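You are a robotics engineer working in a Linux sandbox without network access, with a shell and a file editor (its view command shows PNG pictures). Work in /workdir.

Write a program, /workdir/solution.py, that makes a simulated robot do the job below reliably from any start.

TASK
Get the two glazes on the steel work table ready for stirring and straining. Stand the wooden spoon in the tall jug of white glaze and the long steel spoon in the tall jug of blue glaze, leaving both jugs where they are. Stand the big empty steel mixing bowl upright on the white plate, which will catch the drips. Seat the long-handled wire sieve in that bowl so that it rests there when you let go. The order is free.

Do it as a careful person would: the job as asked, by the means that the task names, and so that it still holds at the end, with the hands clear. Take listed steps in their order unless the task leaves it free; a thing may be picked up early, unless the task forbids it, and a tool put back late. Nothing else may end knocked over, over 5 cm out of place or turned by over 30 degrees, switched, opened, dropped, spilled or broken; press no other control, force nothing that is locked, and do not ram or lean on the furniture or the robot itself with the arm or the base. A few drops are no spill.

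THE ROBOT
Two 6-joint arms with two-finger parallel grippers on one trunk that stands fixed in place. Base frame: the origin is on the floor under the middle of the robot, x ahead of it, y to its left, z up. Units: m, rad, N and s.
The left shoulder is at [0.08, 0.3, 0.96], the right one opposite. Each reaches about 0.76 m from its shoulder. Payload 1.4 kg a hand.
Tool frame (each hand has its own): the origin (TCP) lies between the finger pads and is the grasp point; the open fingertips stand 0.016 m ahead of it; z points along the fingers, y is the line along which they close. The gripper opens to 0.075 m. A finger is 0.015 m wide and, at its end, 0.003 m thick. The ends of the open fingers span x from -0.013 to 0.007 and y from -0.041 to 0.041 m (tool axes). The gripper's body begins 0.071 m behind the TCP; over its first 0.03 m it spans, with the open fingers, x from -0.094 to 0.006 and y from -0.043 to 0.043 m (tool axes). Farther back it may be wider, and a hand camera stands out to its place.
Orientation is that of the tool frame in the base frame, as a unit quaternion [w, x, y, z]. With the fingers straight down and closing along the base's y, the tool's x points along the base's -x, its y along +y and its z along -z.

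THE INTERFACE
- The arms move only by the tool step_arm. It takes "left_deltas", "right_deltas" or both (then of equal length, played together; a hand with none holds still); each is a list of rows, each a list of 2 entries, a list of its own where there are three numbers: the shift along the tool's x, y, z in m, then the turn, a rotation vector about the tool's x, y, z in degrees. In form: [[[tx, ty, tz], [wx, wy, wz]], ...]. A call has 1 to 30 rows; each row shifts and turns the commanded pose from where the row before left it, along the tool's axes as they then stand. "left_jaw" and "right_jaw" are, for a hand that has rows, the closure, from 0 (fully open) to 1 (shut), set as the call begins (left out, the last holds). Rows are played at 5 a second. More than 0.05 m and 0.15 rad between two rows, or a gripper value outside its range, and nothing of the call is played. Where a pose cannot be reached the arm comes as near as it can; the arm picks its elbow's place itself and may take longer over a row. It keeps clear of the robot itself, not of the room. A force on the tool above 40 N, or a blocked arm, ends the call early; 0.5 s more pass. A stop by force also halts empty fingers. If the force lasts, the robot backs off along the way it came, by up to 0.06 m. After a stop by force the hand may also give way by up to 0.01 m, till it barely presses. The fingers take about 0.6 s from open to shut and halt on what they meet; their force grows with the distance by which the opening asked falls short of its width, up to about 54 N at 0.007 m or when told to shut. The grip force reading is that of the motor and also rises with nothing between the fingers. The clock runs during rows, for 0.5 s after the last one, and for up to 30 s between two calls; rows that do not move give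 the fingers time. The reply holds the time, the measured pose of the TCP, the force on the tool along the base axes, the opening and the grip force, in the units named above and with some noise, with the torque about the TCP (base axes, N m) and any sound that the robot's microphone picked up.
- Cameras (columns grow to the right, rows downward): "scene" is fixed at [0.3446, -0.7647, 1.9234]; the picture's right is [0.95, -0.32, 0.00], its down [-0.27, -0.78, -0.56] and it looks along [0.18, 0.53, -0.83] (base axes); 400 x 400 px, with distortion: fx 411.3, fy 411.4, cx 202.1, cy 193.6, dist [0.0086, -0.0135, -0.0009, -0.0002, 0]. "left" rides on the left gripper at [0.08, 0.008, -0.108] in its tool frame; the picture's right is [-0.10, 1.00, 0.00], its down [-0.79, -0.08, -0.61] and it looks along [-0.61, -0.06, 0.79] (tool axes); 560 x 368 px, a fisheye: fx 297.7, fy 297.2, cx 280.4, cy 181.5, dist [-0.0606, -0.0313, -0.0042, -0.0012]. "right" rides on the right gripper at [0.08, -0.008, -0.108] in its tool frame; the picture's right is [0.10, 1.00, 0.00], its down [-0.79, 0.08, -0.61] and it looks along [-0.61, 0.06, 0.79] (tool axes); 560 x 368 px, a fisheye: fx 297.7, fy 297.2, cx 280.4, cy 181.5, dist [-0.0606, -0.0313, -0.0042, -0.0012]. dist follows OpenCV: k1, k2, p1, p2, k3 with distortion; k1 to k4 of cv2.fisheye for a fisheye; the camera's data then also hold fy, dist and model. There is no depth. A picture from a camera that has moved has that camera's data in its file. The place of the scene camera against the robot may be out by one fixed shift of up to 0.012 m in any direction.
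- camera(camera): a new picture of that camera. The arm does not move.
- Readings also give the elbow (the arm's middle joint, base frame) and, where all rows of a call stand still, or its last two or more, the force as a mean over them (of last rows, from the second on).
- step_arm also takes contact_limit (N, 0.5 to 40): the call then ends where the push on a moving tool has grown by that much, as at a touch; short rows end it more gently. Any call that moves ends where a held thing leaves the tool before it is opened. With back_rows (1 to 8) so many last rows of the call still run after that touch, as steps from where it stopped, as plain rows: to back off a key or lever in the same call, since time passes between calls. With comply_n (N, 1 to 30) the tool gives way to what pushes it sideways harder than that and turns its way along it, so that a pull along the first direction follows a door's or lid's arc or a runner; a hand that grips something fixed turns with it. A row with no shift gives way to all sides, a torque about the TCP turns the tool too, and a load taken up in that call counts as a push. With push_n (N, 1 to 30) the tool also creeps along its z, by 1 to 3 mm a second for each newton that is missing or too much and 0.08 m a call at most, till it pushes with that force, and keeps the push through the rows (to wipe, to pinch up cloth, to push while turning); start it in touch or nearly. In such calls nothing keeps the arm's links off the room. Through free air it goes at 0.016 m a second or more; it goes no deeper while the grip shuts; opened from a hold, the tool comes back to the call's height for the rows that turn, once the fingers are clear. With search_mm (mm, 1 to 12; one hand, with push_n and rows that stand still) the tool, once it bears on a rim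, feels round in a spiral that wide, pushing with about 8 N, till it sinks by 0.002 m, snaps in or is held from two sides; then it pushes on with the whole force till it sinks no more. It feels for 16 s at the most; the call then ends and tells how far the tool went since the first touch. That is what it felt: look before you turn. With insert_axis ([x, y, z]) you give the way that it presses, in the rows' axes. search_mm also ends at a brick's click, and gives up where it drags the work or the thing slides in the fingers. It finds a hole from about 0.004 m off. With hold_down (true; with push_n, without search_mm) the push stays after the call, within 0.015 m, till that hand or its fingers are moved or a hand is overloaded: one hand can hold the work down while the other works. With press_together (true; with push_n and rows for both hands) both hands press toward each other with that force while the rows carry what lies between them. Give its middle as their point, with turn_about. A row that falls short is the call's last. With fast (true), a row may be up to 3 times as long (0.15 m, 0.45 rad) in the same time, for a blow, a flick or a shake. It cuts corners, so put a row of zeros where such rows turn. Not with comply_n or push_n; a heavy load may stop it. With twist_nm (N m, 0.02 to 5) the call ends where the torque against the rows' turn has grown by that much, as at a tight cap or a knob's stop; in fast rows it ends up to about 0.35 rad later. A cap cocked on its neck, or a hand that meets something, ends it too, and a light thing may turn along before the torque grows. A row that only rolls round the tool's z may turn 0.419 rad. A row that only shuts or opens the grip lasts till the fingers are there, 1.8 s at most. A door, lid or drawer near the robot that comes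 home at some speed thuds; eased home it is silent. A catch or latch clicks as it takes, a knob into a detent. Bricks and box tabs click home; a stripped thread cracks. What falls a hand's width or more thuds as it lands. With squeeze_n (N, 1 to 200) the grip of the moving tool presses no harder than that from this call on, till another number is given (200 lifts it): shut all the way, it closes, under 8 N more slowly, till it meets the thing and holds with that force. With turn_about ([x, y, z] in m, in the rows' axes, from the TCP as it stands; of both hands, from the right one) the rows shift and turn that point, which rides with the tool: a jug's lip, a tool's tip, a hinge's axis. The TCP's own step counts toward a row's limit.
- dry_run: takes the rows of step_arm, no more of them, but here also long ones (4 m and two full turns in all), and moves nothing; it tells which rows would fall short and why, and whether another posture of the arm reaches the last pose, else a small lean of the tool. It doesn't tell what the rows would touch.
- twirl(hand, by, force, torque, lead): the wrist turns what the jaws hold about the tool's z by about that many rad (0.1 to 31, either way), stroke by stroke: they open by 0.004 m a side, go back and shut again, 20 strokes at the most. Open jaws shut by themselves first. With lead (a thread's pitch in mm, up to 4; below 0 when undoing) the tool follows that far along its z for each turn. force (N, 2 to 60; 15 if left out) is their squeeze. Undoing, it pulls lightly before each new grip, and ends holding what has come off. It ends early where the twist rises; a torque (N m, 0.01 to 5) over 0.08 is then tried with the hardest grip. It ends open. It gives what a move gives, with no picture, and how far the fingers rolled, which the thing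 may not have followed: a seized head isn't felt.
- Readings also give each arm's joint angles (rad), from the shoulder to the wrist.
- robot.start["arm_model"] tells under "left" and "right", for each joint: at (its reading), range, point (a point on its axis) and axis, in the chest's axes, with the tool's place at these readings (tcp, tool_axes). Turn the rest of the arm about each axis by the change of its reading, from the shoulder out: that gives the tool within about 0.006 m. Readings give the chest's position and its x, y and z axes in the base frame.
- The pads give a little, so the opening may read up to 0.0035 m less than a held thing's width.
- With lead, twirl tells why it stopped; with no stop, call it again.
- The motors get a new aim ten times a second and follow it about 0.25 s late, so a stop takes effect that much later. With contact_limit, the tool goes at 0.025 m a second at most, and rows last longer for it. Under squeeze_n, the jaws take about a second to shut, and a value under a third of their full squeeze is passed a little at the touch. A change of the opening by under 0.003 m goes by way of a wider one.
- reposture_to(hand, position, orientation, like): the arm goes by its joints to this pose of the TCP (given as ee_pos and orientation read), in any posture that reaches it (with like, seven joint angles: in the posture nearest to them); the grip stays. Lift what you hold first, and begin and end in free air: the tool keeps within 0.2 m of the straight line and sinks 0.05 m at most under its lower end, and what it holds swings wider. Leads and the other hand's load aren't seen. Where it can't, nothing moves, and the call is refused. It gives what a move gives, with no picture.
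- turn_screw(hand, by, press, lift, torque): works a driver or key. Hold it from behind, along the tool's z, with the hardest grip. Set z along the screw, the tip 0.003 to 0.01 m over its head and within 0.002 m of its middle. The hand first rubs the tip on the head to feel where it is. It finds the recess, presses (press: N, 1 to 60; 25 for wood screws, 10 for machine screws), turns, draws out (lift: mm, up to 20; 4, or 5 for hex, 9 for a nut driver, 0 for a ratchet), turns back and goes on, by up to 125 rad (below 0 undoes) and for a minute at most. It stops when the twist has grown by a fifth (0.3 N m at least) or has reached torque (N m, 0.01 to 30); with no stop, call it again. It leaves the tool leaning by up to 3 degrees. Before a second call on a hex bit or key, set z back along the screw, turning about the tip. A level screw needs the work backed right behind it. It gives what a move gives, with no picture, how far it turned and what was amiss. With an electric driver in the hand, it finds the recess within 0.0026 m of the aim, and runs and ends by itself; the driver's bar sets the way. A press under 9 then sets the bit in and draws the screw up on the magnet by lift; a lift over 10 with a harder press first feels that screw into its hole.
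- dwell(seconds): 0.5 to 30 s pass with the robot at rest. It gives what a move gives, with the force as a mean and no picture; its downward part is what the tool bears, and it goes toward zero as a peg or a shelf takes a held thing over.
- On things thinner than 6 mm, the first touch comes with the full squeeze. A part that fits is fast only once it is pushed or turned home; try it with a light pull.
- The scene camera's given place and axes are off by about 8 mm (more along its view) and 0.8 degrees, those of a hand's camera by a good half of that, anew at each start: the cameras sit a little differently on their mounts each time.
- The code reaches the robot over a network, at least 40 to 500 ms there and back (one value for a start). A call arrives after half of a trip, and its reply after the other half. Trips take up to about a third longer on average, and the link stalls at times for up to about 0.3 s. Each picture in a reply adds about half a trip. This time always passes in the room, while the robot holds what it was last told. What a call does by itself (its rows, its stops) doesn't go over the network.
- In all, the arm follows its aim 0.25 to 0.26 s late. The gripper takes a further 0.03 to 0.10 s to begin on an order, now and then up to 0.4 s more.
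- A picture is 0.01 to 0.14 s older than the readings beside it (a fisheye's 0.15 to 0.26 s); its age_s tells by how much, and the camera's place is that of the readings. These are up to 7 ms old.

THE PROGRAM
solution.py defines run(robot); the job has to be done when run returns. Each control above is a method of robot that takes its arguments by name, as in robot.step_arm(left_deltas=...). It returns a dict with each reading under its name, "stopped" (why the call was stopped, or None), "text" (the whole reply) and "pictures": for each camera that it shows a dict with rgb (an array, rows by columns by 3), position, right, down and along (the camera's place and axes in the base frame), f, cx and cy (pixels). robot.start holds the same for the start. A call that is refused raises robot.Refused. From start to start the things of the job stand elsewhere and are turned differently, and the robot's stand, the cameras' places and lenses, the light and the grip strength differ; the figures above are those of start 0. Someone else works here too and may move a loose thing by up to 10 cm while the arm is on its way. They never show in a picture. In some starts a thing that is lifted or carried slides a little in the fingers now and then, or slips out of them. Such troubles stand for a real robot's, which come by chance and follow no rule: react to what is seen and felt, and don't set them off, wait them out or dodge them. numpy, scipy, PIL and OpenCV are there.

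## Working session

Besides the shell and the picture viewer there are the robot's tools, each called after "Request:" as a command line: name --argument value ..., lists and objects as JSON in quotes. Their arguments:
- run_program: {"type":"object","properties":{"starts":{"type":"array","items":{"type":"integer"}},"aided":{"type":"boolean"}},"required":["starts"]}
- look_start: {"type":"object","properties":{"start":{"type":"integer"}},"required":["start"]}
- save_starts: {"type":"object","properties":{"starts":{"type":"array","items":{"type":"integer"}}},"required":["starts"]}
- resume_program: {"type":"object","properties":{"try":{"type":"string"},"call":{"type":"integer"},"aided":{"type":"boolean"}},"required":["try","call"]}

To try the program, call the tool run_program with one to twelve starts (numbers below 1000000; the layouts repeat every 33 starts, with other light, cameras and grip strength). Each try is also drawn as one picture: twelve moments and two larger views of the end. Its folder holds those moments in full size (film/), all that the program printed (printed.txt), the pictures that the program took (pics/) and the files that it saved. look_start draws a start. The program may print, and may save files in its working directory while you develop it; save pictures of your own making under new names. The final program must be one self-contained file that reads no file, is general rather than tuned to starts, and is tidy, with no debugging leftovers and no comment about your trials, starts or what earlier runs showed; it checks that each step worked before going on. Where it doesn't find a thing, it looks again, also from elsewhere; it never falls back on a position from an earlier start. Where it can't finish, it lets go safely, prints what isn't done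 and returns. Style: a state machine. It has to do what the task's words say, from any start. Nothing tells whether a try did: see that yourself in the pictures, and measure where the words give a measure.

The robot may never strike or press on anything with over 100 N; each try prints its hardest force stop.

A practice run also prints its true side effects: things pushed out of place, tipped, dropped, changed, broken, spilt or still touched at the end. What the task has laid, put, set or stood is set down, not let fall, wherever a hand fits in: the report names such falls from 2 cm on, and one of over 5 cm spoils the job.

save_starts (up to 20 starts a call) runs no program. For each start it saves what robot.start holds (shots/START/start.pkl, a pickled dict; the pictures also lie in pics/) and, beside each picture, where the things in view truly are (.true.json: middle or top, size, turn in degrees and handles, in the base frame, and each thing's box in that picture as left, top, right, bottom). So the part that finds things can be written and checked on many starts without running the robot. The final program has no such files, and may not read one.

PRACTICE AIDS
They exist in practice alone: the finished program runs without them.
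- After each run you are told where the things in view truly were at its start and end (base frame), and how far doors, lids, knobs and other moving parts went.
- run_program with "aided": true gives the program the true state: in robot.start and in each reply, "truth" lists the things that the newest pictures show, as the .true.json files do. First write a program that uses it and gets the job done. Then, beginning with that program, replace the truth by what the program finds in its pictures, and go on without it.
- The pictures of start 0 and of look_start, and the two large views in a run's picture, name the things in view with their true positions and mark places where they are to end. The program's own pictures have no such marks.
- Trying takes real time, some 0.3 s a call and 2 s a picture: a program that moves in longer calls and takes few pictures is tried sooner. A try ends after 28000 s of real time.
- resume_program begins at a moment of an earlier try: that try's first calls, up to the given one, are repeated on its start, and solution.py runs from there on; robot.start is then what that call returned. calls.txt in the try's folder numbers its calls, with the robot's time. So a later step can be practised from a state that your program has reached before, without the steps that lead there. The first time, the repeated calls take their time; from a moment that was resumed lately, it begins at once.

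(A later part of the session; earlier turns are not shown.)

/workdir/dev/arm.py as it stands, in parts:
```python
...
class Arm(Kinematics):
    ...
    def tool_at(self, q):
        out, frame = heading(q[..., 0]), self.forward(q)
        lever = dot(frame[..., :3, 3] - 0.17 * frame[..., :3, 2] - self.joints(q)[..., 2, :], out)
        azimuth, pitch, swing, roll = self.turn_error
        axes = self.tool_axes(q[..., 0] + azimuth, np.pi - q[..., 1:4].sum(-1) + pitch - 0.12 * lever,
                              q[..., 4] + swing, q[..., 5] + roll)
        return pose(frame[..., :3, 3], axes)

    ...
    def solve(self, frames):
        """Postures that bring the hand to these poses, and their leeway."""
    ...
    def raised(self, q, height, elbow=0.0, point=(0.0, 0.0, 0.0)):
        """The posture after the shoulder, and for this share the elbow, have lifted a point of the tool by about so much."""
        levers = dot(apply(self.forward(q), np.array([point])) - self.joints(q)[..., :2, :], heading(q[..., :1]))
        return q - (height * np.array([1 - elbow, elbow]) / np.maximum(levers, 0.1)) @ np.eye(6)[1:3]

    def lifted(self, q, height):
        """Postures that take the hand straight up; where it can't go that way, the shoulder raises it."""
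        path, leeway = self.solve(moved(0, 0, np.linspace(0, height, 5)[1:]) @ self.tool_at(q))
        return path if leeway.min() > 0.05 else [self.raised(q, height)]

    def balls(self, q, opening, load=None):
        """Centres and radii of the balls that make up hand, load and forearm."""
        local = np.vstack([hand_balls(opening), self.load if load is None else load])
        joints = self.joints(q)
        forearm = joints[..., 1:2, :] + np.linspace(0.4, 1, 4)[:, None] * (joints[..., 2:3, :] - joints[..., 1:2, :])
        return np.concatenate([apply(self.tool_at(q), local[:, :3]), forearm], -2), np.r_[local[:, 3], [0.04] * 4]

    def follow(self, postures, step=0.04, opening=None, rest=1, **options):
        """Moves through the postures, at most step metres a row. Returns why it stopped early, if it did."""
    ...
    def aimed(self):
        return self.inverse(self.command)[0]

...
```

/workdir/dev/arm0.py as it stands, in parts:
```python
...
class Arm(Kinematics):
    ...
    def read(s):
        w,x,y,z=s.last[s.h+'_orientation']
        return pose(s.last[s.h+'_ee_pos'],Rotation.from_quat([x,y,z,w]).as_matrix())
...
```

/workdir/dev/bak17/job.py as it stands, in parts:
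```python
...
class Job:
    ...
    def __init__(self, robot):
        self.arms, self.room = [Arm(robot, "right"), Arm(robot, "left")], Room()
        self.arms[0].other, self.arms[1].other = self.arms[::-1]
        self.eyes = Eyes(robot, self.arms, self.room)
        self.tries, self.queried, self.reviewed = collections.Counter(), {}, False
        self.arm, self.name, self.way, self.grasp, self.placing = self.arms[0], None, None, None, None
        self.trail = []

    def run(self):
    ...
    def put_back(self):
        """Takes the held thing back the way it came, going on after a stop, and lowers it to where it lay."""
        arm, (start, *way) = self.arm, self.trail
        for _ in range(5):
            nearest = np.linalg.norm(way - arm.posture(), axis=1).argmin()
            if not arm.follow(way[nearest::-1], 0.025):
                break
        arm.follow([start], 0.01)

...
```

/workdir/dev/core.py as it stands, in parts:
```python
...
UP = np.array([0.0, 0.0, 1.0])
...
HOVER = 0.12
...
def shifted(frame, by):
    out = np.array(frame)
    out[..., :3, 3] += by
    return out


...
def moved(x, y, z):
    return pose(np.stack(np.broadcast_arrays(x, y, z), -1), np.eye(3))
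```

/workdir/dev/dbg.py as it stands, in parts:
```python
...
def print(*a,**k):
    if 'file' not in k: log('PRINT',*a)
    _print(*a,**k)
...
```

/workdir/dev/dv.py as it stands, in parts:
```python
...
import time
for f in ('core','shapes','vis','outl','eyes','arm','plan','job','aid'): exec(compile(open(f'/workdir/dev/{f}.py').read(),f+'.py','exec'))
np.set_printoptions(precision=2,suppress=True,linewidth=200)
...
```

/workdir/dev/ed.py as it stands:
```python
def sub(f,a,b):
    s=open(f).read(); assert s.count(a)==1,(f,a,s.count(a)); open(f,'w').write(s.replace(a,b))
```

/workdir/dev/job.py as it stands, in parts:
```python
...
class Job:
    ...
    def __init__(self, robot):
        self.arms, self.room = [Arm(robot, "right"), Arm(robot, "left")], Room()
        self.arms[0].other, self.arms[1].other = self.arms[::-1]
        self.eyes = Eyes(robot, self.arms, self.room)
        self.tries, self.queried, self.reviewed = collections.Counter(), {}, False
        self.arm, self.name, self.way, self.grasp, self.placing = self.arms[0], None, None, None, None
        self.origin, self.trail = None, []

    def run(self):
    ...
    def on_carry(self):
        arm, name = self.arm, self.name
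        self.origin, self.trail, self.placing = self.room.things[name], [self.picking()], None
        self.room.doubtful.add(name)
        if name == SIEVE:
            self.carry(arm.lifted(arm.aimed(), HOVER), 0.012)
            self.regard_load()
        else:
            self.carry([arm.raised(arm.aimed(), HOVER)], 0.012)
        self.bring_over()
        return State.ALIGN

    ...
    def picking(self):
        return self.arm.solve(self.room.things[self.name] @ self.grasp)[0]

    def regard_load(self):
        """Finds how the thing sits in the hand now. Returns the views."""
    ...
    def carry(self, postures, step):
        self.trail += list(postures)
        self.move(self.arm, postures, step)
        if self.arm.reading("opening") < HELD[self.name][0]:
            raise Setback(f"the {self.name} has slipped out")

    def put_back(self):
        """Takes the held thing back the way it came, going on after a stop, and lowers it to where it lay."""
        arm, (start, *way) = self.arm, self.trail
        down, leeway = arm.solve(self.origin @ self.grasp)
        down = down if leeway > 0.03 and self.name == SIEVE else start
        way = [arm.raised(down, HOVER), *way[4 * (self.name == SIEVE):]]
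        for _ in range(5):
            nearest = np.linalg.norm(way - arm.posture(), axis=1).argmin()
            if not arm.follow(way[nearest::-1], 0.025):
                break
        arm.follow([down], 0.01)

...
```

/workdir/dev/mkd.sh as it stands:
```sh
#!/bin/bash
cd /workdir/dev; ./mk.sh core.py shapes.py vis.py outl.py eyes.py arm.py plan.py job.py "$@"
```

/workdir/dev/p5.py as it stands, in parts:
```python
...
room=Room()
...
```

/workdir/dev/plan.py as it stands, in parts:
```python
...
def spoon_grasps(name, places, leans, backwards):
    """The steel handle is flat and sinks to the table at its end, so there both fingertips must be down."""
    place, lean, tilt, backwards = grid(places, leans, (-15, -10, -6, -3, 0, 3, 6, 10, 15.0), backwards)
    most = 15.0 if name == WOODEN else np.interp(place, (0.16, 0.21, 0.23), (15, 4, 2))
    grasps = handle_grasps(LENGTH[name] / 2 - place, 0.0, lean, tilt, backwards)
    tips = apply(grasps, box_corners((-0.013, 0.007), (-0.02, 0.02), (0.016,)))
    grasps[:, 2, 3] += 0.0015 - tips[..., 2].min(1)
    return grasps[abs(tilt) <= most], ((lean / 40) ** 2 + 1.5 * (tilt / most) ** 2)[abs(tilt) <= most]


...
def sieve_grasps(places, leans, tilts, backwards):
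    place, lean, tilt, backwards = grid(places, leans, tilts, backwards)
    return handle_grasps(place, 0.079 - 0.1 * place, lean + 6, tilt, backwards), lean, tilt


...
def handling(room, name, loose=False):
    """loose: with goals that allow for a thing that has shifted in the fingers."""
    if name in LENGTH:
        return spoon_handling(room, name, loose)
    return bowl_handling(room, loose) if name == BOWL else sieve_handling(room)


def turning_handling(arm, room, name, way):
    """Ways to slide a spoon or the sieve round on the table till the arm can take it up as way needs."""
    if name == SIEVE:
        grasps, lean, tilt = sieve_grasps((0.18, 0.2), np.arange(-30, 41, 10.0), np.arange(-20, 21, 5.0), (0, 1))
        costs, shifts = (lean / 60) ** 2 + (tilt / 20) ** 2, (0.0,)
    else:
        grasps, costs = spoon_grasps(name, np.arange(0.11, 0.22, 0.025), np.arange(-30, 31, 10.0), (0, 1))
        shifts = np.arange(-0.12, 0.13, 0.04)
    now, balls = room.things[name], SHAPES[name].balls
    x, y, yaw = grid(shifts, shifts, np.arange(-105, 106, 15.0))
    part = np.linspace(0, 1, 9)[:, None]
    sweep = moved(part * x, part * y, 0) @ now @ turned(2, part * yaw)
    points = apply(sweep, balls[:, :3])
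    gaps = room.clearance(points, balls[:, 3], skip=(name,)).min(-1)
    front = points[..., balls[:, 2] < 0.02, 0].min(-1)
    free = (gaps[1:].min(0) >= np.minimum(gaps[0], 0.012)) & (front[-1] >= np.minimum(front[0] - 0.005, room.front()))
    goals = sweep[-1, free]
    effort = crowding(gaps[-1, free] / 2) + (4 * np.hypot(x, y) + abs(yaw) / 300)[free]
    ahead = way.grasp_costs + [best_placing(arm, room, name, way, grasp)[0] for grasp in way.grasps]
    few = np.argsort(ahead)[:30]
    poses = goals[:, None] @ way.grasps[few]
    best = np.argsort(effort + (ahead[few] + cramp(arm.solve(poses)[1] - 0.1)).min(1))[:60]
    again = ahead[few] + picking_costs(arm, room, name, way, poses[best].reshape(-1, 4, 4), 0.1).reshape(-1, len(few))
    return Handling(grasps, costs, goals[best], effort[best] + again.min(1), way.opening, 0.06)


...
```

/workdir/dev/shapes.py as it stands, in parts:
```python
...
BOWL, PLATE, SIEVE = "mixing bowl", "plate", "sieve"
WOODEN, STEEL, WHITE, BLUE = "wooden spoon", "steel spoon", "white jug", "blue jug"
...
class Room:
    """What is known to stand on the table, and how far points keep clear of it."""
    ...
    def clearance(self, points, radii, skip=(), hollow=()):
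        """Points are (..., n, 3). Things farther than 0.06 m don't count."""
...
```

```bash
cd /workdir/dev; cat > /tmp/e.py <<'E'
import sys; sys.path.insert(0,'/workdir/dev')
from ed import sub
sub('arm.py','''        """Postures that take the hand straight up; where it can't go that way, the shoulder raises it."""
        path, leeway = self.solve(moved(0, 0, np.linspace(0, height, 5)[1:]) @ self.tool_at(q))
        return path if leeway.min() > 0.05 else [self.raised(q, height)]
''','''        """The posture that has the hand straight above and turned alike, or else the raised one."""
        up, leeway = self.solve(shifted(self.tool_at(q), height * UP))
        return up if leeway > 0.05 else self.raised(q, height)
''')
sub('job.py','''        self.origin, self.trail, self.placing = self.room.things[name], [self.picking()], None
        self.room.doubtful.add(name)
        if name == SIEVE:
            self.carry(arm.lifted(arm.aimed(), HOVER), 0.012)
            self.regard_load()
        else:
            self.carry([arm.raised(arm.aimed(), HOVER)], 0.012)
''','''        self.trail, self.placing = [self.picking()], None
        self.room.doubtful.add(name)
        self.carry([(arm.lifted if name == SIEVE else arm.raised)(arm.aimed(), HOVER)], 0.012)
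        if name == SIEVE:
            self.regard_load()
''')
sub('job.py','''        down, leeway = arm.solve(self.origin @ self.grasp)
        down = down if leeway > 0.03 and self.name == SIEVE else start
        way = [arm.raised(down, HOVER), *way[4 * (self.name == SIEVE):]]
''','''        if self.name == SIEVE and arm.leeway(self.picking()) > 0.03:
            start = self.picking()
''')
sub('job.py','arm.follow([down], 0.01)','arm.follow([start], 0.01)')
sub('job.py','''        self.origin, self.trail = None, []
''','''        self.trail = []
''')
E
python /tmp/e.py; cat > p7.py <<'E'
exec(open('p5.py').read().split("for h,arm in A.items():")[0])
arm=A['right']; way=handling(room,name); t=turning_handling(arm,room,name,way)
q,l=arm.solve(room.things[name]@t.grasps); ok=l>0.045
P,R=arm.balls(np.linspace(q[ok],arm.raised(q[ok],HOVER),4),t.opening)
for sk in [(),(WHITE,),(WOODEN,),(BLUE,)]:
    print(sk,(room.clearance(P,R,skip=(name,)+sk).min((0,2))*1000).round())
Room.CLUTTER=-1; print((room.clearance(P,R,skip=(name,)).min((0,2))*1000).round())
print(t.grasps[ok][:,0,3], l[ok])
E
export OMP_NUM_THREADS=1; python p7.py 017_start79 steel | tail -9
```

```text
steel spoon [ 0.59 -0.29  0.9 ] 151.0
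[array([ 0.48, -0.64]), array([ 0.47, -0.59]), array([ 0.47, -0.69])]
() [ -5. -12. -19. -25. -29. -33. -37. -42. -17. -22. -26. -29. -33. -36. -39. -43. -48.  -7. -13. -19. -23. -15. -20. -24. -27. -30. -33. -36. -39. -12. -16. -18. -21. -23.  -6.]
('white jug',) [44. 31. 26. 22. 19. 16. 14. 11. 17. 12.  9.  6.  4.  2.  1. -1. -4. 48. 44. 41. 39. 28. 25. 23. 21. 19. 18. 17. 16. 44. 42. 41. 39. 39. 60.]
('wooden spoon',) [ -5. -12. -19. -25. -29. -33. -37. -42. -17. -22. -26. -29. -33. -36. -39. -43. -48.  -7. -13. -19. -23. -15. -20. -24. -27. -30. -33. -36. -39. -12. -16. -18. -21. -23.  -6.]
('blue jug',) [ -5. -12. -19. -25. -29. -33. -37. -42. -17. -22. -26. -29. -33. -36. -39. -43. -48.  -7. -13. -19. -23. -15. -20. -24. -27. -30. -33. -36. -39. -12. -16. -18. -21. -23.  -6.]
[ -5. -12. -19. -25. -29. -33. -37. -42. -17. -22. -26. -29. -33. -36. -39. -43. -48.  -7. -13. -19. -23. -15. -20. -24. -27. -30. -33. -36. -39. -12. -16. -18. -21. -23.  -6.]
[ 0.02  0.02  0.02  0.02  0.02  0.02  0.02  0.02  0.02  0.02  0.02  0.02  0.02  0.02  0.02  0.02  0.02 -0.   -0.   -0.   -0.   -0.   -0.   -0.   -0.   -0.   -0.   -0.   -0.   -0.03 -0.03 -0.03 -0.03
 -0.03 -0.05] [0.14 0.35 0.3  0.25 0.22 0.18 0.12 0.05 0.49 0.45 0.42 0.39 0.37 0.34 0.3  0.25 0.18 0.24 0.18 0.12 0.06 0.42 0.37 0.34 0.31 0.28 0.24 0.2  0.14 0.28 0.24 0.2  0.16 0.11 0.09]
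```

```bash
cd /workdir/dev; cat > /tmp/e.py <<'E'
import sys; sys.path.insert(0,'/workdir/dev')
from ed import sub
sub('plan.py','(-15, -10, -6, -3, 0, 3, 6, 10, 15.0)','(-25, -20, -15, -10, -6, -3, 0, 3, 6, 10, 15, 20, 25.0)')
sub('plan.py','np.interp(place, (0.16, 0.21, 0.23), (15, 4, 2))','np.interp(place, (0.14, 0.16, 0.21, 0.23), (25, 15, 4, 2))')
E
python /tmp/e.py; export OMP_NUM_THREADS=1; python p5.py 017_start79 steel | tail -2; (python p4.py $(seq 0 16) > /tmp/p4a.txt 2>&1 &); timeout 550 python p4.py $(seq 17 32) > /tmp/p4b.txt 2>&1; sleep 15; cat /tmp/p4a.txt /tmp/p4b.txt
```

```text
right [ 0.1 -1.   1.5  2.9] direct inf turn 8.095692185079468 goals 60 5 pickable 4 reachable 47 574
left [ 1.4 -4.4 -2.3 -0.2] direct inf turn inf goals 60 0 pickable 0 reachable 0 574
 0 | mix 0.6 | woo 0.2 y-5 sw-28 | ste T1.6 0.4 y26 sw-3 | sie T0.9 0.0
 1 | mix 1.8 | woo 0.2 y5 sw-12 | ste T2.2 0.5 y26 sw-6 | sie 0.1
 2 | mix 0.8 | woo 0.1 y5 sw-22 | ste T0.8 0.3 y26 sw-11 | sie 0.0
 3 | mix 0.6 | woo 0.2 y-5 sw-28 | ste T1.6 0.4 y26 sw-3 | sie 0.0
 4 | mix 0.6 | woo 0.2 y-5 sw-28 | ste T1.6 0.4 y26 sw-3 | sie T3.0 0.0
 5 | mix 0.8 | woo 0.6 y-5 sw-15 | ste T4.1 0.5 y26 sw1 | sie 0.0
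 6 | mix 0.6 | woo 0.2 y-5 sw-28 | ste T1.6 0.4 y26 sw-3 | sie 0.0
 7 | mix 0.6 | woo 0.2 y-5 sw-28 | ste T1.6 0.4 y26 sw-3 | sie 0.0
 8 | mix 0.6 | woo 0.2 y-5 sw-28 | ste T1.6 0.4 y26 sw-3 | sie T2.4 0.4
 9 | mix 0.6 | woo 0.2 y-5 sw-28 | ste T1.6 0.4 y26 sw-3 | sie 0.0
10 | mix 0.6 | woo 0.2 y-5 sw-28 | ste T1.6 0.4 y26 sw-3 | sie 0.0
11 | mix 0.6 | woo 0.2 y-5 sw-28 | ste T1.6 0.4 y26 sw-3 | sie T0.4 0.0
12 | mix 0.6 | woo 0.2 y-5 sw-28 | ste T1.6 0.4 y26 sw-3 | sie 0.0
13 | mix 0.8 | woo 0.1 y5 sw-22 | ste T0.9 0.3 y26 sw-11 | sie T0.4 0.0
14 | mix 1.8 | woo 0.2 y5 sw-12 | ste T2.2 0.5 y26 sw-6 | sie 0.0
15 | mix 0.6 | woo 0.2 y-5 sw-28 | ste T1.6 0.4 y26 sw-3 | sie 0.0
16 | mix 0.6 | woo 0.2 y-5 sw-28 | ste T1.6 0.4 y26 sw-3 | sie T0.4 0.0
17 | mix 0.6 | woo 0.2 y-5 sw-28 | ste T1.6 0.4 y26 sw-3 | sie 0.0
18 | mix 0.6 | woo 0.2 y-5 sw-28 | ste T1.6 0.4 y26 sw-3 | sie 0.0
19 | mix 0.6 | woo 0.2 y-5 sw-28 | ste T1.6 0.4 y26 sw-3 | sie T0.2 0.0
20 | mix 0.6 | woo 0.2 y-5 sw-28 | ste T1.6 0.4 y26 sw-3 | sie 0.0
21 | mix 0.6 | woo 0.2 y-5 sw-28 | ste T1.6 0.4 y26 sw-3 | sie T0.4 0.0
22 | mix 0.8 | woo 0.1 y5 sw-22 | ste T0.8 0.3 y26 sw-11 | sie T1.6 0.0
23 | mix 0.6 | woo 0.2 y-5 sw-28 | ste T1.6 0.4 y26 sw-3 | sie T2.9 0.7
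24 | mix 1.8 | woo 0.2 y5 sw-12 | ste T2.2 0.5 y26 sw-6 | sie 0.0
25 | mix 0.8 | woo 0.1 y5 sw-22 | ste T0.9 0.3 y26 sw-11 | sie 0.0
26 | mix 0.6 | woo 0.2 y-5 sw-28 | ste T1.6 0.4 y26 sw-3 | sie T1.1 0.0
27 | mix 0.5 | woo 0.4 y-25 sw-52 | ste T2.1 0.3 y16 sw-15 | sie 0.0
28 | mix 0.6 | woo 0.2 y-5 sw-28 | ste T1.6 0.4 y26 sw-3 | sie 0.0
29 | mix 0.1 | woo 0.4 y35 sw54 | ste T1.3 0.3 y26 sw2 | sie T0.6 0.0
30 | mix 0.6 | woo 0.2 y-5 sw-28 | ste T1.6 0.4 y26 sw-3 | sie 0.0
31 | mix 0.6 | woo 0.2 y-5 sw-28 | ste T1.6 0.4 y26 sw-3 | sie T1.1 0.0
32 | mix 2.6 | woo 0.1 y15 sw-30 | ste T1.6 0.3 y36 sw-12 | sie 0.0
```

```bash
cd /workdir/dev; cat > /tmp/e.py <<'E'
import sys; sys.path.insert(0,'/workdir/dev')
from ed import sub
sub('plan.py','''        grasps, lean, tilt = sieve_grasps((0.18, 0.2), np.arange(-30, 41, 10.0), np.arange(-20, 21, 5.0), (0, 1))
        costs, shifts = (lean / 60) ** 2 + (tilt / 20) ** 2, (0.0,)''','''        grasps, lean, tilt = sieve_grasps((0.14, 0.16, 0.18, 0.2), np.arange(-30, 41, 10.0), np.arange(-20, 21, 5.0), (0, 1))
        costs, shifts = (lean / 60) ** 2 + (tilt / 20) ** 2 + 25 * np.maximum(0.18 - grasps[:, 0, 3], 0), (0.0,)''')
E
python /tmp/e.py; export OMP_NUM_THREADS=1; python p5.py 017_start88 sieve | tail -1; ./mkd.sh dbg.py; python -c "import ast;ast.parse(open('/workdir/solution.py').read())"
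```

```text
left [-0.1 -1.8  1.4  2.5] direct inf turn 1.23662462151815 goals 15 5 pickable 24 reachable 24 576
```

Request:
run_program --starts '[66,79,82,88,97,126,133,137,141,145,156,161]' --aided true

```text
start 66: the program ran to its end; ended at 947 s after 441 calls; force stops 0; side effects: sieve was dropped, not set down; picture: runs/018_start66/film.png
truly, at the start (base frame, m): wooden spoon middle [0.46, -0.43, 0.908], turned 90.0 degrees; white glaze jug middle [0.482, -0.201, 1.002], turned -75.0 degrees; griddle stand middle [-1.065, -0.272, 0.325], turned 90.0 degrees; serving spoon middle [0.52, -0.45, 0.911], turned 90.0 degrees; blue glaze jug middle [0.492, -0.068, 1.0], turned 16.0 degrees; steel mixing bowl middle [0.65, -0.45, 0.962], turned 90.0 degrees; plate top [0.515, 0.16, 0.905], turned 90.0 degrees; sieve middle [0.479, 0.481, 0.946], turned 95.0 degrees; white plate middle [0.515, 0.16, 0.913], turned 90.0 degrees; teal gel colour middle [0.478, -0.647, 0.956], turned 85.0 degrees; large sponge crumb middle [0.492, 0.012, 0.904], turned 110.0 degrees; lid middle [0.478, -0.647, 1.008], turned 85.0 degrees; egg yellow gel colour middle [0.49, -0.699, 0.956], turned 100.0 degrees; lid middle [0.49, -0.699, 1.008], turned 100.0 degrees; white gel colour middle [0.478, -0.751, 0.956], turned 115.0 degrees; lid middle [0.478, -0.751, 1.008], turned 115.0 degrees
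truly, at the end (base frame, m): wooden spoon middle [0.444, -0.214, 1.048], turned 2.0 degrees; white glaze jug middle [0.482, -0.201, 1.002], turned -75.0 degrees; griddle stand middle [-1.065, -0.272, 0.325], turned 90.0 degrees; serving spoon middle [0.546, -0.06, 1.033], turned -172.0 degrees; blue glaze jug middle [0.492, -0.068, 1.0], turned 16.0 degrees; steel mixing bowl middle [0.517, 0.163, 0.967], turned 145.0 degrees; plate top [0.515, 0.16, 0.905], turned 90.0 degrees; lid middle [0.478, -0.647, 1.008], turned 85.0 degrees; lid middle [0.49, -0.699, 1.008], turned 100.0 degrees; teal gel colour middle [0.478, -0.647, 0.956], turned 85.0 degrees; lid middle [0.478, -0.751, 1.008], turned 115.0 degrees
ALIGN: the white jug is not where it was
GRASP: the fingers have not shut on the sieve
LOCATE: the sieve is nowhere to be seen
LOCATE: the sieve is nowhere to be seen
Not done: the sieve is not seen in the mixing bowl.

start 79: the program ran to its end; ended at 499 s after 267 calls; force stops 0; side effects: none; picture: runs/018_start79/film.png
truly, at the start (base frame, m): wooden spoon middle [0.46, -0.38, 0.908], turned 90.0 degrees; white glaze jug middle [0.482, -0.151, 1.002], turned -75.0 degrees; serving spoon middle [0.52, -0.4, 0.911], turned 90.0 degrees; blue glaze jug middle [0.492, -0.018, 1.0], turned 16.0 degrees; steel mixing bowl middle [0.65, -0.4, 0.962], turned 90.0 degrees; sieve middle [0.483, 0.527, 0.946], turned -91.0 degrees; teal gel colour middle [0.478, -0.597, 0.956], turned 85.0 degrees; white plate middle [0.515, 0.21, 0.913], turned 90.0 degrees; egg yellow gel colour middle [0.49, -0.649, 0.956], turned 100.0 degrees; lid middle [0.478, -0.597, 1.008], turned 85.0 degrees; white gel colour middle [0.478, -0.701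, 0.956], turned 115.0 degrees; lid middle [0.49, -0.649, 1.008], turned 100.0 degrees; lid middle [0.478, -0.701, 1.008], turned 115.0 degrees; red rubber spatula middle [0.534, -0.817, 1.02], turned 101.0 degrees; utensil crock middle [0.54, -0.84, 0.98], turned 90.0 degrees
truly, at the end (base frame, m): wooden spoon middle [0.442, -0.173, 1.05], turned 1.0 degrees; white glaze jug middle [0.482, -0.151, 1.002], turned -75.0 degrees; serving spoon middle [0.533, -0.036, 1.031], turned 170.0 degrees; blue glaze jug middle [0.492, -0.018, 1.0], turned 16.0 degrees; steel mixing bowl middle [0.52, 0.224, 0.967], turned 133.0 degrees; sieve middle [0.468, 0.29, 0.991], turned 133.0 degrees; lid middle [0.478, -0.597, 1.008], turned 85.0 degrees; lid middle [0.49, -0.649, 1.008], turned 100.0 degrees; lid middle [0.478, -0.701, 1.008], turned 115.0 degrees; teal gel colour middle [0.478, -0.597, 0.956], turned 85.0 degrees; egg yellow gel colour middle [0.49, -0.649, 0.956], turned 100.0 degrees

start 82: the program ran to its end; ended at 867 s after 380 calls; force stops 0; side effects: none; picture: runs/018_start82/film.png
truly, at the start (base frame, m): wooden spoon middle [0.46, -0.43, 0.908], turned 90.0 degrees; white glaze jug middle [0.482, -0.201, 1.002], turned -75.0 degrees; serving spoon middle [0.52, -0.45, 0.911], turned 90.0 degrees; blue glaze jug middle [0.492, -0.068, 1.0], turned 16.0 degrees; steel mixing bowl middle [0.65, -0.45, 0.962], turned 90.0 degrees; plate top [0.515, 0.16, 0.905], turned 90.0 degrees; sieve middle [0.517, 0.498, 0.946], turned -91.0 degrees; white plate middle [0.515, 0.16, 0.913], turned 90.0 degrees; teal gel colour middle [0.478, -0.647, 0.956], turned 85.0 degrees; large sponge crumb middle [0.492, 0.012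, 0.904], turned 110.0 degrees; lid middle [0.478, -0.647, 1.008], turned 85.0 degrees; egg yellow gel colour middle [0.49, -0.699, 0.956], turned 100.0 degrees; lid middle [0.49, -0.699, 1.008], turned 100.0 degrees; white gel colour middle [0.478, -0.751, 0.956], turned 115.0 degrees; lid middle [0.478, -0.751, 1.008], turned 115.0 degrees
truly, at the end (base frame, m): wooden spoon middle [0.438, -0.227, 1.051], turned 6.0 degrees; white glaze jug middle [0.482, -0.201, 1.002], turned -75.0 degrees; serving spoon middle [0.475, -0.08, 1.033], turned 24.0 degrees; blue glaze jug middle [0.492, -0.068, 1.0], turned 16.0 degrees; steel mixing bowl middle [0.516, 0.16, 0.967], turned 116.0 degrees; plate top [0.515, 0.16, 0.905], turned 90.0 degrees; sieve middle [0.46, 0.213, 0.99], turned 144.0 degrees; lid middle [0.478, -0.647, 1.008], turned 85.0 degrees; lid middle [0.49, -0.699, 1.008], turned 100.0 degrees; teal gel colour middle [0.478, -0.647, 0.956], turned 85.0 degrees; lid middle [0.478, -0.751, 1.008], turned 115.0 degrees
CARRY: stopped in row 13 (right hand): the held thing left the tool; the commanded pose is now the measured one
CARRY: stopped in row 9 (right hand): the held thing left the tool; the commanded pose is now the measured one
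CARRY: stopped in row 10 (right hand): the held thing left the tool; the commanded pose is now the measured one

start 88: the program ran to its end; ended at 669 s after 360 calls; force stops 0; side effects: none; picture: runs/018_start88/film.png
truly, at the start (base frame, m): wooden spoon middle [0.46, -0.38, 0.908], turned 90.0 degrees; white glaze jug middle [0.482, -0.151, 1.002], turned -75.0 degrees; serving spoon middle [0.52, -0.4, 0.911], turned 90.0 degrees; blue glaze jug middle [0.492, -0.018, 1.0], turned 16.0 degrees; steel mixing bowl middle [0.65, -0.4, 0.962], turned 90.0 degrees; plate top [0.515, 0.21, 0.905], turned 90.0 degrees; sieve middle [0.477, 0.522, 0.946], turned 86.0 degrees; teal gel colour middle [0.478, -0.597, 0.956], turned 85.0 degrees; white plate middle [0.515, 0.21, 0.913], turned 90.0 degrees; egg yellow gel colour middle [0.49, -0.649, 0.956], turned 100.0 degrees; white gel colour middle [0.478, -0.701, 0.956], turned 115.0 degrees; lid middle [0.478, -0.597, 1.008], turned 85.0 degrees; lid middle [0.49, -0.649, 1.008], turned 100.0 degrees; lid middle [0.478, -0.701, 1.008], turned 115.0 degrees; red rubber spatula middle [0.534, -0.817, 1.02], turned 101.0 degrees; utensil crock middle [0.54, -0.84, 0.98], turned 90.0 degrees
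truly, at the end (base frame, m): wooden spoon middle [0.44, -0.171, 1.051], turned 6.0 degrees; white glaze jug middle [0.482, -0.151, 1.002], turned -75.0 degrees; serving spoon middle [0.525, 0.015, 1.031], turned -143.0 degrees; blue glaze jug middle [0.492, -0.018, 1.0], turned 16.0 degrees; steel mixing bowl middle [0.505, 0.224, 0.967], turned 118.0 degrees; sieve middle [0.477, 0.522, 0.946], turned 86.0 degrees; lid middle [0.478, -0.597, 1.008], turned 85.0 degrees; lid middle [0.49, -0.649, 1.008], turned 100.0 degrees; lid middle [0.478, -0.701, 1.008], turned 115.0 degrees; teal gel colour middle [0.478, -0.597, 0.956], turned 85.0 degrees
CARRY: stopped in row 12 (right hand): the held thing left the tool; the commanded pose is now the measured one
APPROACH: no way to take hold of the sieve
APPROACH: no way to take hold of the sieve
APPROACH: no way to take hold of the sieve
APPROACH: no way to take hold of the sieve
APPROACH: no way to take hold of the sieve
APPROACH: no way to take hold of the sieve
APPROACH: no way to take hold of the sieve
APPROACH: no way to take hold of the sieve
Not done: the sieve is not seen in the mixing bowl.

start 97: the program ran to its end; ended at 619 s after 330 calls; force stops 0; side effects: none; picture: runs/018_start97/film.png
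truly, at the start (base frame, m): wooden spoon middle [0.46, -0.43, 0.908], turned 90.0 degrees; white glaze jug middle [0.482, -0.201, 1.002], turned -75.0 degrees; griddle stand middle [-1.065, -0.272, 0.325], turned 90.0 degrees; serving spoon middle [0.52, -0.45, 0.911], turned 90.0 degrees; blue glaze jug middle [0.492, -0.068, 1.0], turned 16.0 degrees; steel mixing bowl middle [0.65, -0.45, 0.962], turned 90.0 degrees; plate top [0.515, 0.16, 0.905], turned 90.0 degrees; sieve middle [0.477, 0.489, 0.946], turned 94.0 degrees; white plate middle [0.515, 0.16, 0.913], turned 90.0 degrees; teal gel colour middle [0.478, -0.647, 0.956], turned 85.0 degrees; large sponge crumb middle [0.492, 0.012, 0.904], turned 110.0 degrees; lid middle [0.478, -0.647, 1.008], turned 85.0 degrees; egg yellow gel colour middle [0.49, -0.699, 0.956], turned 100.0 degrees; lid middle [0.49, -0.699, 1.008], turned 100.0 degrees; white gel colour middle [0.478, -0.751, 0.956], turned 115.0 degrees; lid middle [0.478, -0.751, 1.008], turned 115.0 degrees
truly, at the end (base frame, m): wooden spoon middle [0.44, -0.223, 1.051], turned 5.0 degrees; white glaze jug middle [0.482, -0.201, 1.002], turned -75.0 degrees; griddle stand middle [-1.065, -0.272, 0.325], turned 90.0 degrees; serving spoon middle [0.531, -0.042, 1.03], turned -135.0 degrees; blue glaze jug middle [0.492, -0.068, 1.0], turned 16.0 degrees; steel mixing bowl middle [0.515, 0.163, 0.967], turned 103.0 degrees; plate top [0.515, 0.16, 0.905], turned 90.0 degrees; sieve middle [0.464, 0.22, 0.99], turned 131.0 degrees; lid middle [0.478, -0.647, 1.008], turned 85.0 degrees; lid middle [0.49, -0.699, 1.008], turned 100.0 degrees; teal gel colour middle [0.478, -0.647, 0.956], turned 85.0 degrees; lid middle [0.478, -0.751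, 1.008], turned 115.0 degrees
ALIGN: the white jug is not where it was

start 126: the program ran to its end; ended at 594 s after 291 calls; force stops 0; side effects: none; picture: runs/018_start126/film.png
truly, at the start (base frame, m): wooden spoon middle [0.41, -0.48, 0.908], turned 90.0 degrees; white glaze jug middle [0.432, -0.251, 1.002], turned -75.0 degrees; griddle stand middle [-1.115, -0.322, 0.325], turned 90.0 degrees; serving spoon middle [0.667, -0.401, 0.911], turned -3.0 degrees; blue glaze jug middle [0.442, -0.118, 1.0], turned 16.0 degrees; steel mixing bowl middle [0.66, -0.531, 0.962], turned -3.0 degrees; plate top [0.465, 0.11, 0.905], turned 90.0 degrees; sieve middle [0.48, 0.44, 0.946], turned -180.0 degrees; teal gel colour middle [0.428, -0.697, 0.956], turned 85.0 degrees; white plate middle [0.465, 0.11, 0.913], turned 90.0 degrees; lid middle [0.428, -0.697, 1.008], turned 85.0 degrees; egg yellow gel colour middle [0.44, -0.749, 0.956], turned 100.0 degrees; white gel colour middle [0.428, -0.801, 0.956], turned 115.0 degrees; lid middle [0.44, -0.749, 1.008], turned 100.0 degrees; lid middle [0.428, -0.801, 1.008], turned 115.0 degrees; red rubber spatula middle [0.484, -0.917, 1.02], turned 101.0 degrees
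truly, at the end (base frame, m): wooden spoon middle [0.397, -0.263, 1.047], turned -9.0 degrees; white glaze jug middle [0.432, -0.251, 1.002], turned -75.0 degrees; griddle stand middle [-1.115, -0.322, 0.325], turned 90.0 degrees; serving spoon middle [0.423, -0.119, 1.032], turned 9.0 degrees; blue glaze jug middle [0.442, -0.118, 1.0], turned 16.0 degrees; steel mixing bowl middle [0.462, 0.113, 0.967], turned 52.0 degrees; plate top [0.465, 0.11, 0.905], turned 90.0 degrees; sieve middle [0.435, 0.192, 0.991], turned 115.0 degrees; lid middle [0.428, -0.697, 1.008], turned 85.0 degrees; lid middle [0.44, -0.749, 1.008], turned 100.0 degrees; teal gel colour middle [0.428, -0.697, 0.956], turned 85.0 degrees
truly, parts that move: glucose pump slides from 0 (shut) to 22 (open) mm: -0 at the start, -0 to -0 on the way, -0 at the end
GRASP: the fingers have not shut on the wooden spoon

start 133: the program ran to its end; ended at 520 s after 266 calls; force stops 0; side effects: none; picture: runs/018_start133/film.png
truly, at the start (base frame, m): wooden spoon middle [0.51, -0.38, 0.908], turned 90.0 degrees; white glaze jug middle [0.532, -0.151, 1.002], turned -75.0 degrees; griddle stand middle [-1.015, -0.222, 0.325], turned 90.0 degrees; serving spoon middle [0.57, -0.4, 0.911], turned 90.0 degrees; blue glaze jug middle [0.542, -0.018, 1.0], turned 16.0 degrees; steel mixing bowl middle [0.7, -0.4, 0.962], turned 90.0 degrees; plate top [0.565, 0.21, 0.905], turned 90.0 degrees; sieve middle [0.484, 0.547, 0.946], turned 147.0 degrees; teal gel colour middle [0.528, -0.597, 0.956], turned 85.0 degrees; white plate middle [0.565, 0.21, 0.913], turned 90.0 degrees; egg yellow gel colour middle [0.54, -0.649, 0.956], turned 100.0 degrees; lid middle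 [0.528, -0.597, 1.008], turned 85.0 degrees; white gel colour middle [0.528, -0.701, 0.956], turned 115.0 degrees; lid middle [0.54, -0.649, 1.008], turned 100.0 degrees; lid middle [0.528, -0.701, 1.008], turned 115.0 degrees; large sponge crumb middle [0.542, 0.062, 0.904], turned 110.0 degrees
truly, at the end (base frame, m): wooden spoon middle [0.495, -0.167, 1.048], turned 1.0 degrees; white glaze jug middle [0.532, -0.151, 1.002], turned -75.0 degrees; griddle stand middle [-1.015, -0.222, 0.325], turned 90.0 degrees; serving spoon middle [0.529, -0.028, 1.031], turned 17.0 degrees; blue glaze jug middle [0.542, -0.018, 1.0], turned 16.0 degrees; steel mixing bowl middle [0.568, 0.207, 0.967], turned 121.0 degrees; plate top [0.565, 0.21, 0.905], turned 90.0 degrees; sieve middle [0.493, 0.176, 0.991], turned -164.0 degrees; lid middle [0.528, -0.597, 1.008], turned 85.0 degrees; lid middle [0.54, -0.649, 1.008], turned 100.0 degrees; lid middle [0.528, -0.701, 1.008], turned 115.0 degrees; teal gel colour middle [0.528, -0.597, 0.956], turned 85.0 degrees

start 137: the program ran to its end; ended at 1182 s after 621 calls; force stops 0; side effects: sieve is still touched; picture: runs/018_start137/film.png
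truly, at the start (base frame, m): wooden spoon middle [0.51, -0.43, 0.908], turned 90.0 degrees; white glaze jug middle [0.532, -0.201, 1.002], turned -75.0 degrees; serving spoon middle [0.57, -0.45, 0.911], turned 90.0 degrees; blue glaze jug middle [0.542, -0.068, 1.0], turned 16.0 degrees; steel mixing bowl middle [0.7, -0.45, 0.962], turned 90.0 degrees; plate top [0.565, 0.16, 0.905], turned 90.0 degrees; sieve middle [0.572, 0.506, 0.946], turned 178.0 degrees; white plate middle [0.565, 0.16, 0.913], turned 90.0 degrees; teal gel colour middle [0.528, -0.647, 0.956], turned 85.0 degrees; lid middle [0.528, -0.647, 1.008], turned 85.0 degrees; egg yellow gel colour middle [0.54, -0.699, 0.956], turned 100.0 degrees; white gel colour middle [0.528, -0.751, 0.956], turned 115.0 degrees; lid middle [0.54, -0.699, 1.008], turned 100.0 degrees; lid middle [0.528, -0.751, 1.008], turned 115.0 degrees; red rubber spatula middle [0.584, -0.867, 1.02], turned 101.0 degrees
truly, at the end (base frame, m): wooden spoon middle [0.485, -0.227, 1.052], turned 3.0 degrees; white glaze jug middle [0.529, -0.202, 1.002], turned -72.0 degrees; serving spoon middle [0.58, -0.066, 1.03], turned -142.0 degrees; blue glaze jug middle [0.543, -0.095, 1.0], turned 33.0 degrees; steel mixing bowl middle [0.568, 0.162, 0.967], turned 116.0 degrees; plate top [0.565, 0.16, 0.905], turned 90.0 degrees; sieve middle [0.429, 0.415, 1.347], turned 143.0 degrees; lid middle [0.528, -0.647, 1.008], turned 85.0 degrees; lid middle [0.54, -0.699, 1.008], turned 100.0 degrees
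ALIGN: the plate is not where it was
ALIGN: the white jug is not where it was
ALIGN: the blue jug is not where it was
LOCATE: the sieve is nowhere to be seen
LOCATE: the sieve is nowhere to be seen
LOCATE: the sieve is nowhere to be seen
Not done: the sieve is not seen in the mixing bowl.

start 141: the program ran to its end; ended at 773 s after 415 calls; force stops 0; side effects: none; picture: runs/018_start141/film.png
truly, at the start (base frame, m): wooden spoon middle [0.46, -0.43, 0.908], turned 90.0 degrees; white glaze jug middle [0.482, -0.201, 1.002], turned -75.0 degrees; griddle stand middle [-1.065, -0.272, 0.325], turned 90.0 degrees; serving spoon middle [0.52, -0.45, 0.911], turned 90.0 degrees; blue glaze jug middle [0.492, -0.068, 1.0], turned 16.0 degrees; steel mixing bowl middle [0.65, -0.45, 0.962], turned 90.0 degrees; plate top [0.515, 0.16, 0.905], turned 90.0 degrees; sieve middle [0.423, 0.466, 0.946], turned -167.0 degrees; white plate middle [0.515, 0.16, 0.913], turned 90.0 degrees; teal gel colour middle [0.478, -0.647, 0.956], turned 85.0 degrees; large sponge crumb middle [0.492, 0.012, 0.904], turned 110.0 degrees; lid middle [0.478, -0.647, 1.008], turned 85.0 degrees; egg yellow gel colour middle [0.49, -0.699, 0.956], turned 100.0 degrees; lid middle [0.49, -0.699, 1.008], turned 100.0 degrees; white gel colour middle [0.478, -0.751, 0.956], turned 115.0 degrees; lid middle [0.478, -0.751, 1.008], turned 115.0 degrees
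truly, at the end (base frame, m): wooden spoon middle [0.443, -0.218, 1.049], turned -8.0 degrees; white glaze jug middle [0.482, -0.201, 1.002], turned -75.0 degrees; griddle stand middle [-1.065, -0.272, 0.325], turned 90.0 degrees; serving spoon middle [0.485, -0.083, 1.034], turned 24.0 degrees; blue glaze jug middle [0.492, -0.068, 1.0], turned 16.0 degrees; steel mixing bowl middle [0.522, 0.16, 0.967], turned 142.0 degrees; plate top [0.515, 0.16, 0.905], turned 90.0 degrees; lid middle [0.478, -0.647, 1.008], turned 85.0 degrees; lid middle [0.49, -0.699, 1.008], turned 100.0 degrees; teal gel colour middle [0.478, -0.647, 0.956], turned 85.0 degrees; lid middle [0.478, -0.751, 1.008], turned 115.0 degrees
CARRY: stopped in row 11 (left hand): the held thing left the tool; the commanded pose is now the measured one
LOCATE: the sieve is nowhere to be seen
LOCATE: the sieve is nowhere to be seen
LOCATE: the sieve is nowhere to be seen
Not done: the sieve is not seen in the mixing bowl.

start 145: the program ran to its end; ended at 767 s after 411 calls; force stops 0; side effects: none; picture: runs/018_start145/film.png
truly, at the start (base frame, m): wooden spoon middle [0.46, -0.38, 0.908], turned 90.0 degrees; white glaze jug middle [0.482, -0.151, 1.002], turned -75.0 degrees; griddle stand middle [-1.065, -0.222, 0.325], turned 90.0 degrees; serving spoon middle [0.52, -0.4, 0.911], turned 90.0 degrees; blue glaze jug middle [0.492, -0.018, 1.0], turned 16.0 degrees; steel mixing bowl middle [0.65, -0.4, 0.962], turned 90.0 degrees; plate top [0.515, 0.21, 0.905], turned 90.0 degrees; sieve middle [0.483, 0.527, 0.946], turned -91.0 degrees; teal gel colour middle [0.478, -0.597, 0.956], turned 85.0 degrees; white plate middle [0.515, 0.21, 0.913],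 turned 90.0 degrees; egg yellow gel colour middle [0.49, -0.649, 0.956], turned 100.0 degrees; lid middle [0.478, -0.597, 1.008], turned 85.0 degrees; white gel colour middle [0.478, -0.701, 0.956], turned 115.0 degrees; lid middle [0.49, -0.649, 1.008], turned 100.0 degrees; lid middle [0.478, -0.701, 1.008], turned 115.0 degrees; red rubber spatula middle [0.534, -0.817, 1.02], turned 101.0 degrees
truly, at the end (base frame, m): wooden spoon middle [0.444, -0.17, 1.049], turned 2.0 degrees; white glaze jug middle [0.482, -0.151, 1.002], turned -75.0 degrees; griddle stand middle [-1.065, -0.222, 0.325], turned 90.0 degrees; serving spoon middle [0.54, 0.001, 1.032], turned -160.0 degrees; blue glaze jug middle [0.492, -0.018, 1.0], turned 16.0 degrees; steel mixing bowl middle [0.519, 0.215, 0.967], turned 134.0 degrees; plate top [0.515, 0.21, 0.905], turned 90.0 degrees; sieve middle [0.464, 0.531, 0.946], turned -128.0 degrees; lid middle [0.478, -0.597, 1.008], turned 85.0 degrees; lid middle [0.49, -0.649, 1.008], turned 100.0 degrees; lid middle [0.478, -0.701, 1.008], turned 115.0 degrees; teal gel colour middle [0.478, -0.597, 0.956], turned 85.0 degrees; egg yellow gel colour middle [0.49, -0.649, 0.956], turned 100.0 degrees
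LOCATE: the sieve is nowhere to be seen
LOCATE: the sieve is nowhere to be seen
LOCATE: the sieve is nowhere to be seen
Not done: the sieve is not seen in the mixing bowl.

start 156: the program ran to its end; ended at 762 s after 387 calls; force stops 0; side effects: none; picture: runs/018_start156/film.png
truly, at the start (base frame, m): wooden spoon middle [0.51, -0.38, 0.908], turned 90.0 degrees; white glaze jug middle [0.532, -0.151, 1.002], turned -75.0 degrees; griddle stand middle [-1.015, -0.222, 0.325], turned 90.0 degrees; serving spoon middle [0.57, -0.4, 0.911], turned 90.0 degrees; blue glaze jug middle [0.542, -0.018, 1.0], turned 16.0 degrees; steel mixing bowl middle [0.7, -0.4, 0.962], turned 90.0 degrees; plate top [0.565, 0.21, 0.905], turned 90.0 degrees; sieve middle [0.577, 0.468, 0.946], turned 179.0 degrees; teal gel colour middle [0.528, -0.597, 0.956], turned 85.0 degrees; white plate middle [0.565, 0.21, 0.913], turned 90.0 degrees; egg yellow gel colour middle [0.54, -0.649, 0.956], turned 100.0 degrees; lid middle [0.528, -0.597, 1.008], turned 85.0 degrees; white gel colour middle [0.528, -0.701, 0.956], turned 115.0 degrees; lid middle [0.54, -0.649, 1.008], turned 100.0 degrees; lid middle [0.528, -0.701, 1.008], turned 115.0 degrees; large sponge crumb middle [0.542, 0.062, 0.904], turned 110.0 degrees
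truly, at the end (base frame, m): wooden spoon middle [0.494, -0.17, 1.049], turned 0.0 degrees; white glaze jug middle [0.532, -0.151, 1.002], turned -75.0 degrees; griddle stand middle [-1.015, -0.222, 0.325], turned 90.0 degrees; serving spoon middle [0.553, -0.377, 0.911], turned 57.0 degrees; blue glaze jug middle [0.542, -0.018, 1.0], turned 16.0 degrees; steel mixing bowl middle [0.566, 0.214, 0.967], turned 128.0 degrees; plate top [0.565, 0.21, 0.905], turned 90.0 degrees; sieve middle [0.505, 0.261, 0.99], turned 140.0 degrees; lid middle [0.528, -0.597, 1.008], turned 85.0 degrees; lid middle [0.54, -0.649, 1.008], turned 100.0 degrees; lid middle [0.528, -0.701, 1.008], turned 115.0 degrees; teal gel colour middle [0.528, -0.597, 0.956], turned 85.0 degrees
LOCATE: the steel spoon is nowhere to be seen
LOCATE: the steel spoon is nowhere to be seen
LOCATE: the steel spoon is nowhere to be seen
Not done: the steel spoon is not seen in the blue jug.

start 161: the program ran to its end; ended at 519 s after 255 calls; force stops 0; side effects: none; picture: runs/018_start161/film.png
truly, at the start (base frame, m): wooden spoon middle [0.41, -0.48, 0.908], turned 90.0 degrees; white glaze jug middle [0.432, -0.251, 1.002], turned -75.0 degrees; serving spoon middle [0.47, -0.5, 0.911], turned 90.0 degrees; blue glaze jug middle [0.442, -0.118, 1.0], turned 16.0 degrees; steel mixing bowl middle [0.6, -0.5, 0.962], turned 90.0 degrees; plate top [0.465, 0.11, 0.905], turned 90.0 degrees; sieve middle [0.461, 0.434, 0.946], turned 90.0 degrees; teal gel colour middle [0.428, -0.697, 0.956], turned 85.0 degrees; lid middle [0.428, -0.697, 1.008], turned 85.0 degrees; egg yellow gel colour middle [0.44, -0.749, 0.956], turned 100.0 degrees; lid middle [0.44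, -0.749, 1.008], turned 100.0 degrees; white gel colour middle [0.428, -0.801, 0.956], turned 115.0 degrees; lid middle [0.428, -0.801, 1.008], turned 115.0 degrees; gold cake board middle [0.515, 0.74, 0.901], turned 90.0 degrees; utensil crock middle [0.49, -0.94, 0.98], turned 90.0 degrees; white plate middle [0.465, 0.11, 0.913], turned 90.0 degrees
truly, at the end (base frame, m): wooden spoon middle [0.398, -0.287, 1.048], turned 16.0 degrees; white glaze jug middle [0.432, -0.251, 1.002], turned -75.0 degrees; serving spoon middle [0.482, -0.102, 1.028], turned -179.0 degrees; blue glaze jug middle [0.442, -0.118, 1.0], turned 16.0 degrees; steel mixing bowl middle [0.465, 0.122, 0.967], turned 130.0 degrees; plate top [0.465, 0.11, 0.905], turned 90.0 degrees; sieve middle [0.418, 0.181, 0.99], turned 130.0 degrees; lid middle [0.428, -0.697, 1.008], turned 85.0 degrees; lid middle [0.44, -0.749, 1.008], turned 100.0 degrees; teal gel colour middle [0.428, -0.697, 0.956], turned 85.0 degrees
truly, parts that move: glucose pump slides from 0 (shut) to 22 (open) mm: -0 at the start, -0 to -0 on the way, -0 at the end
```

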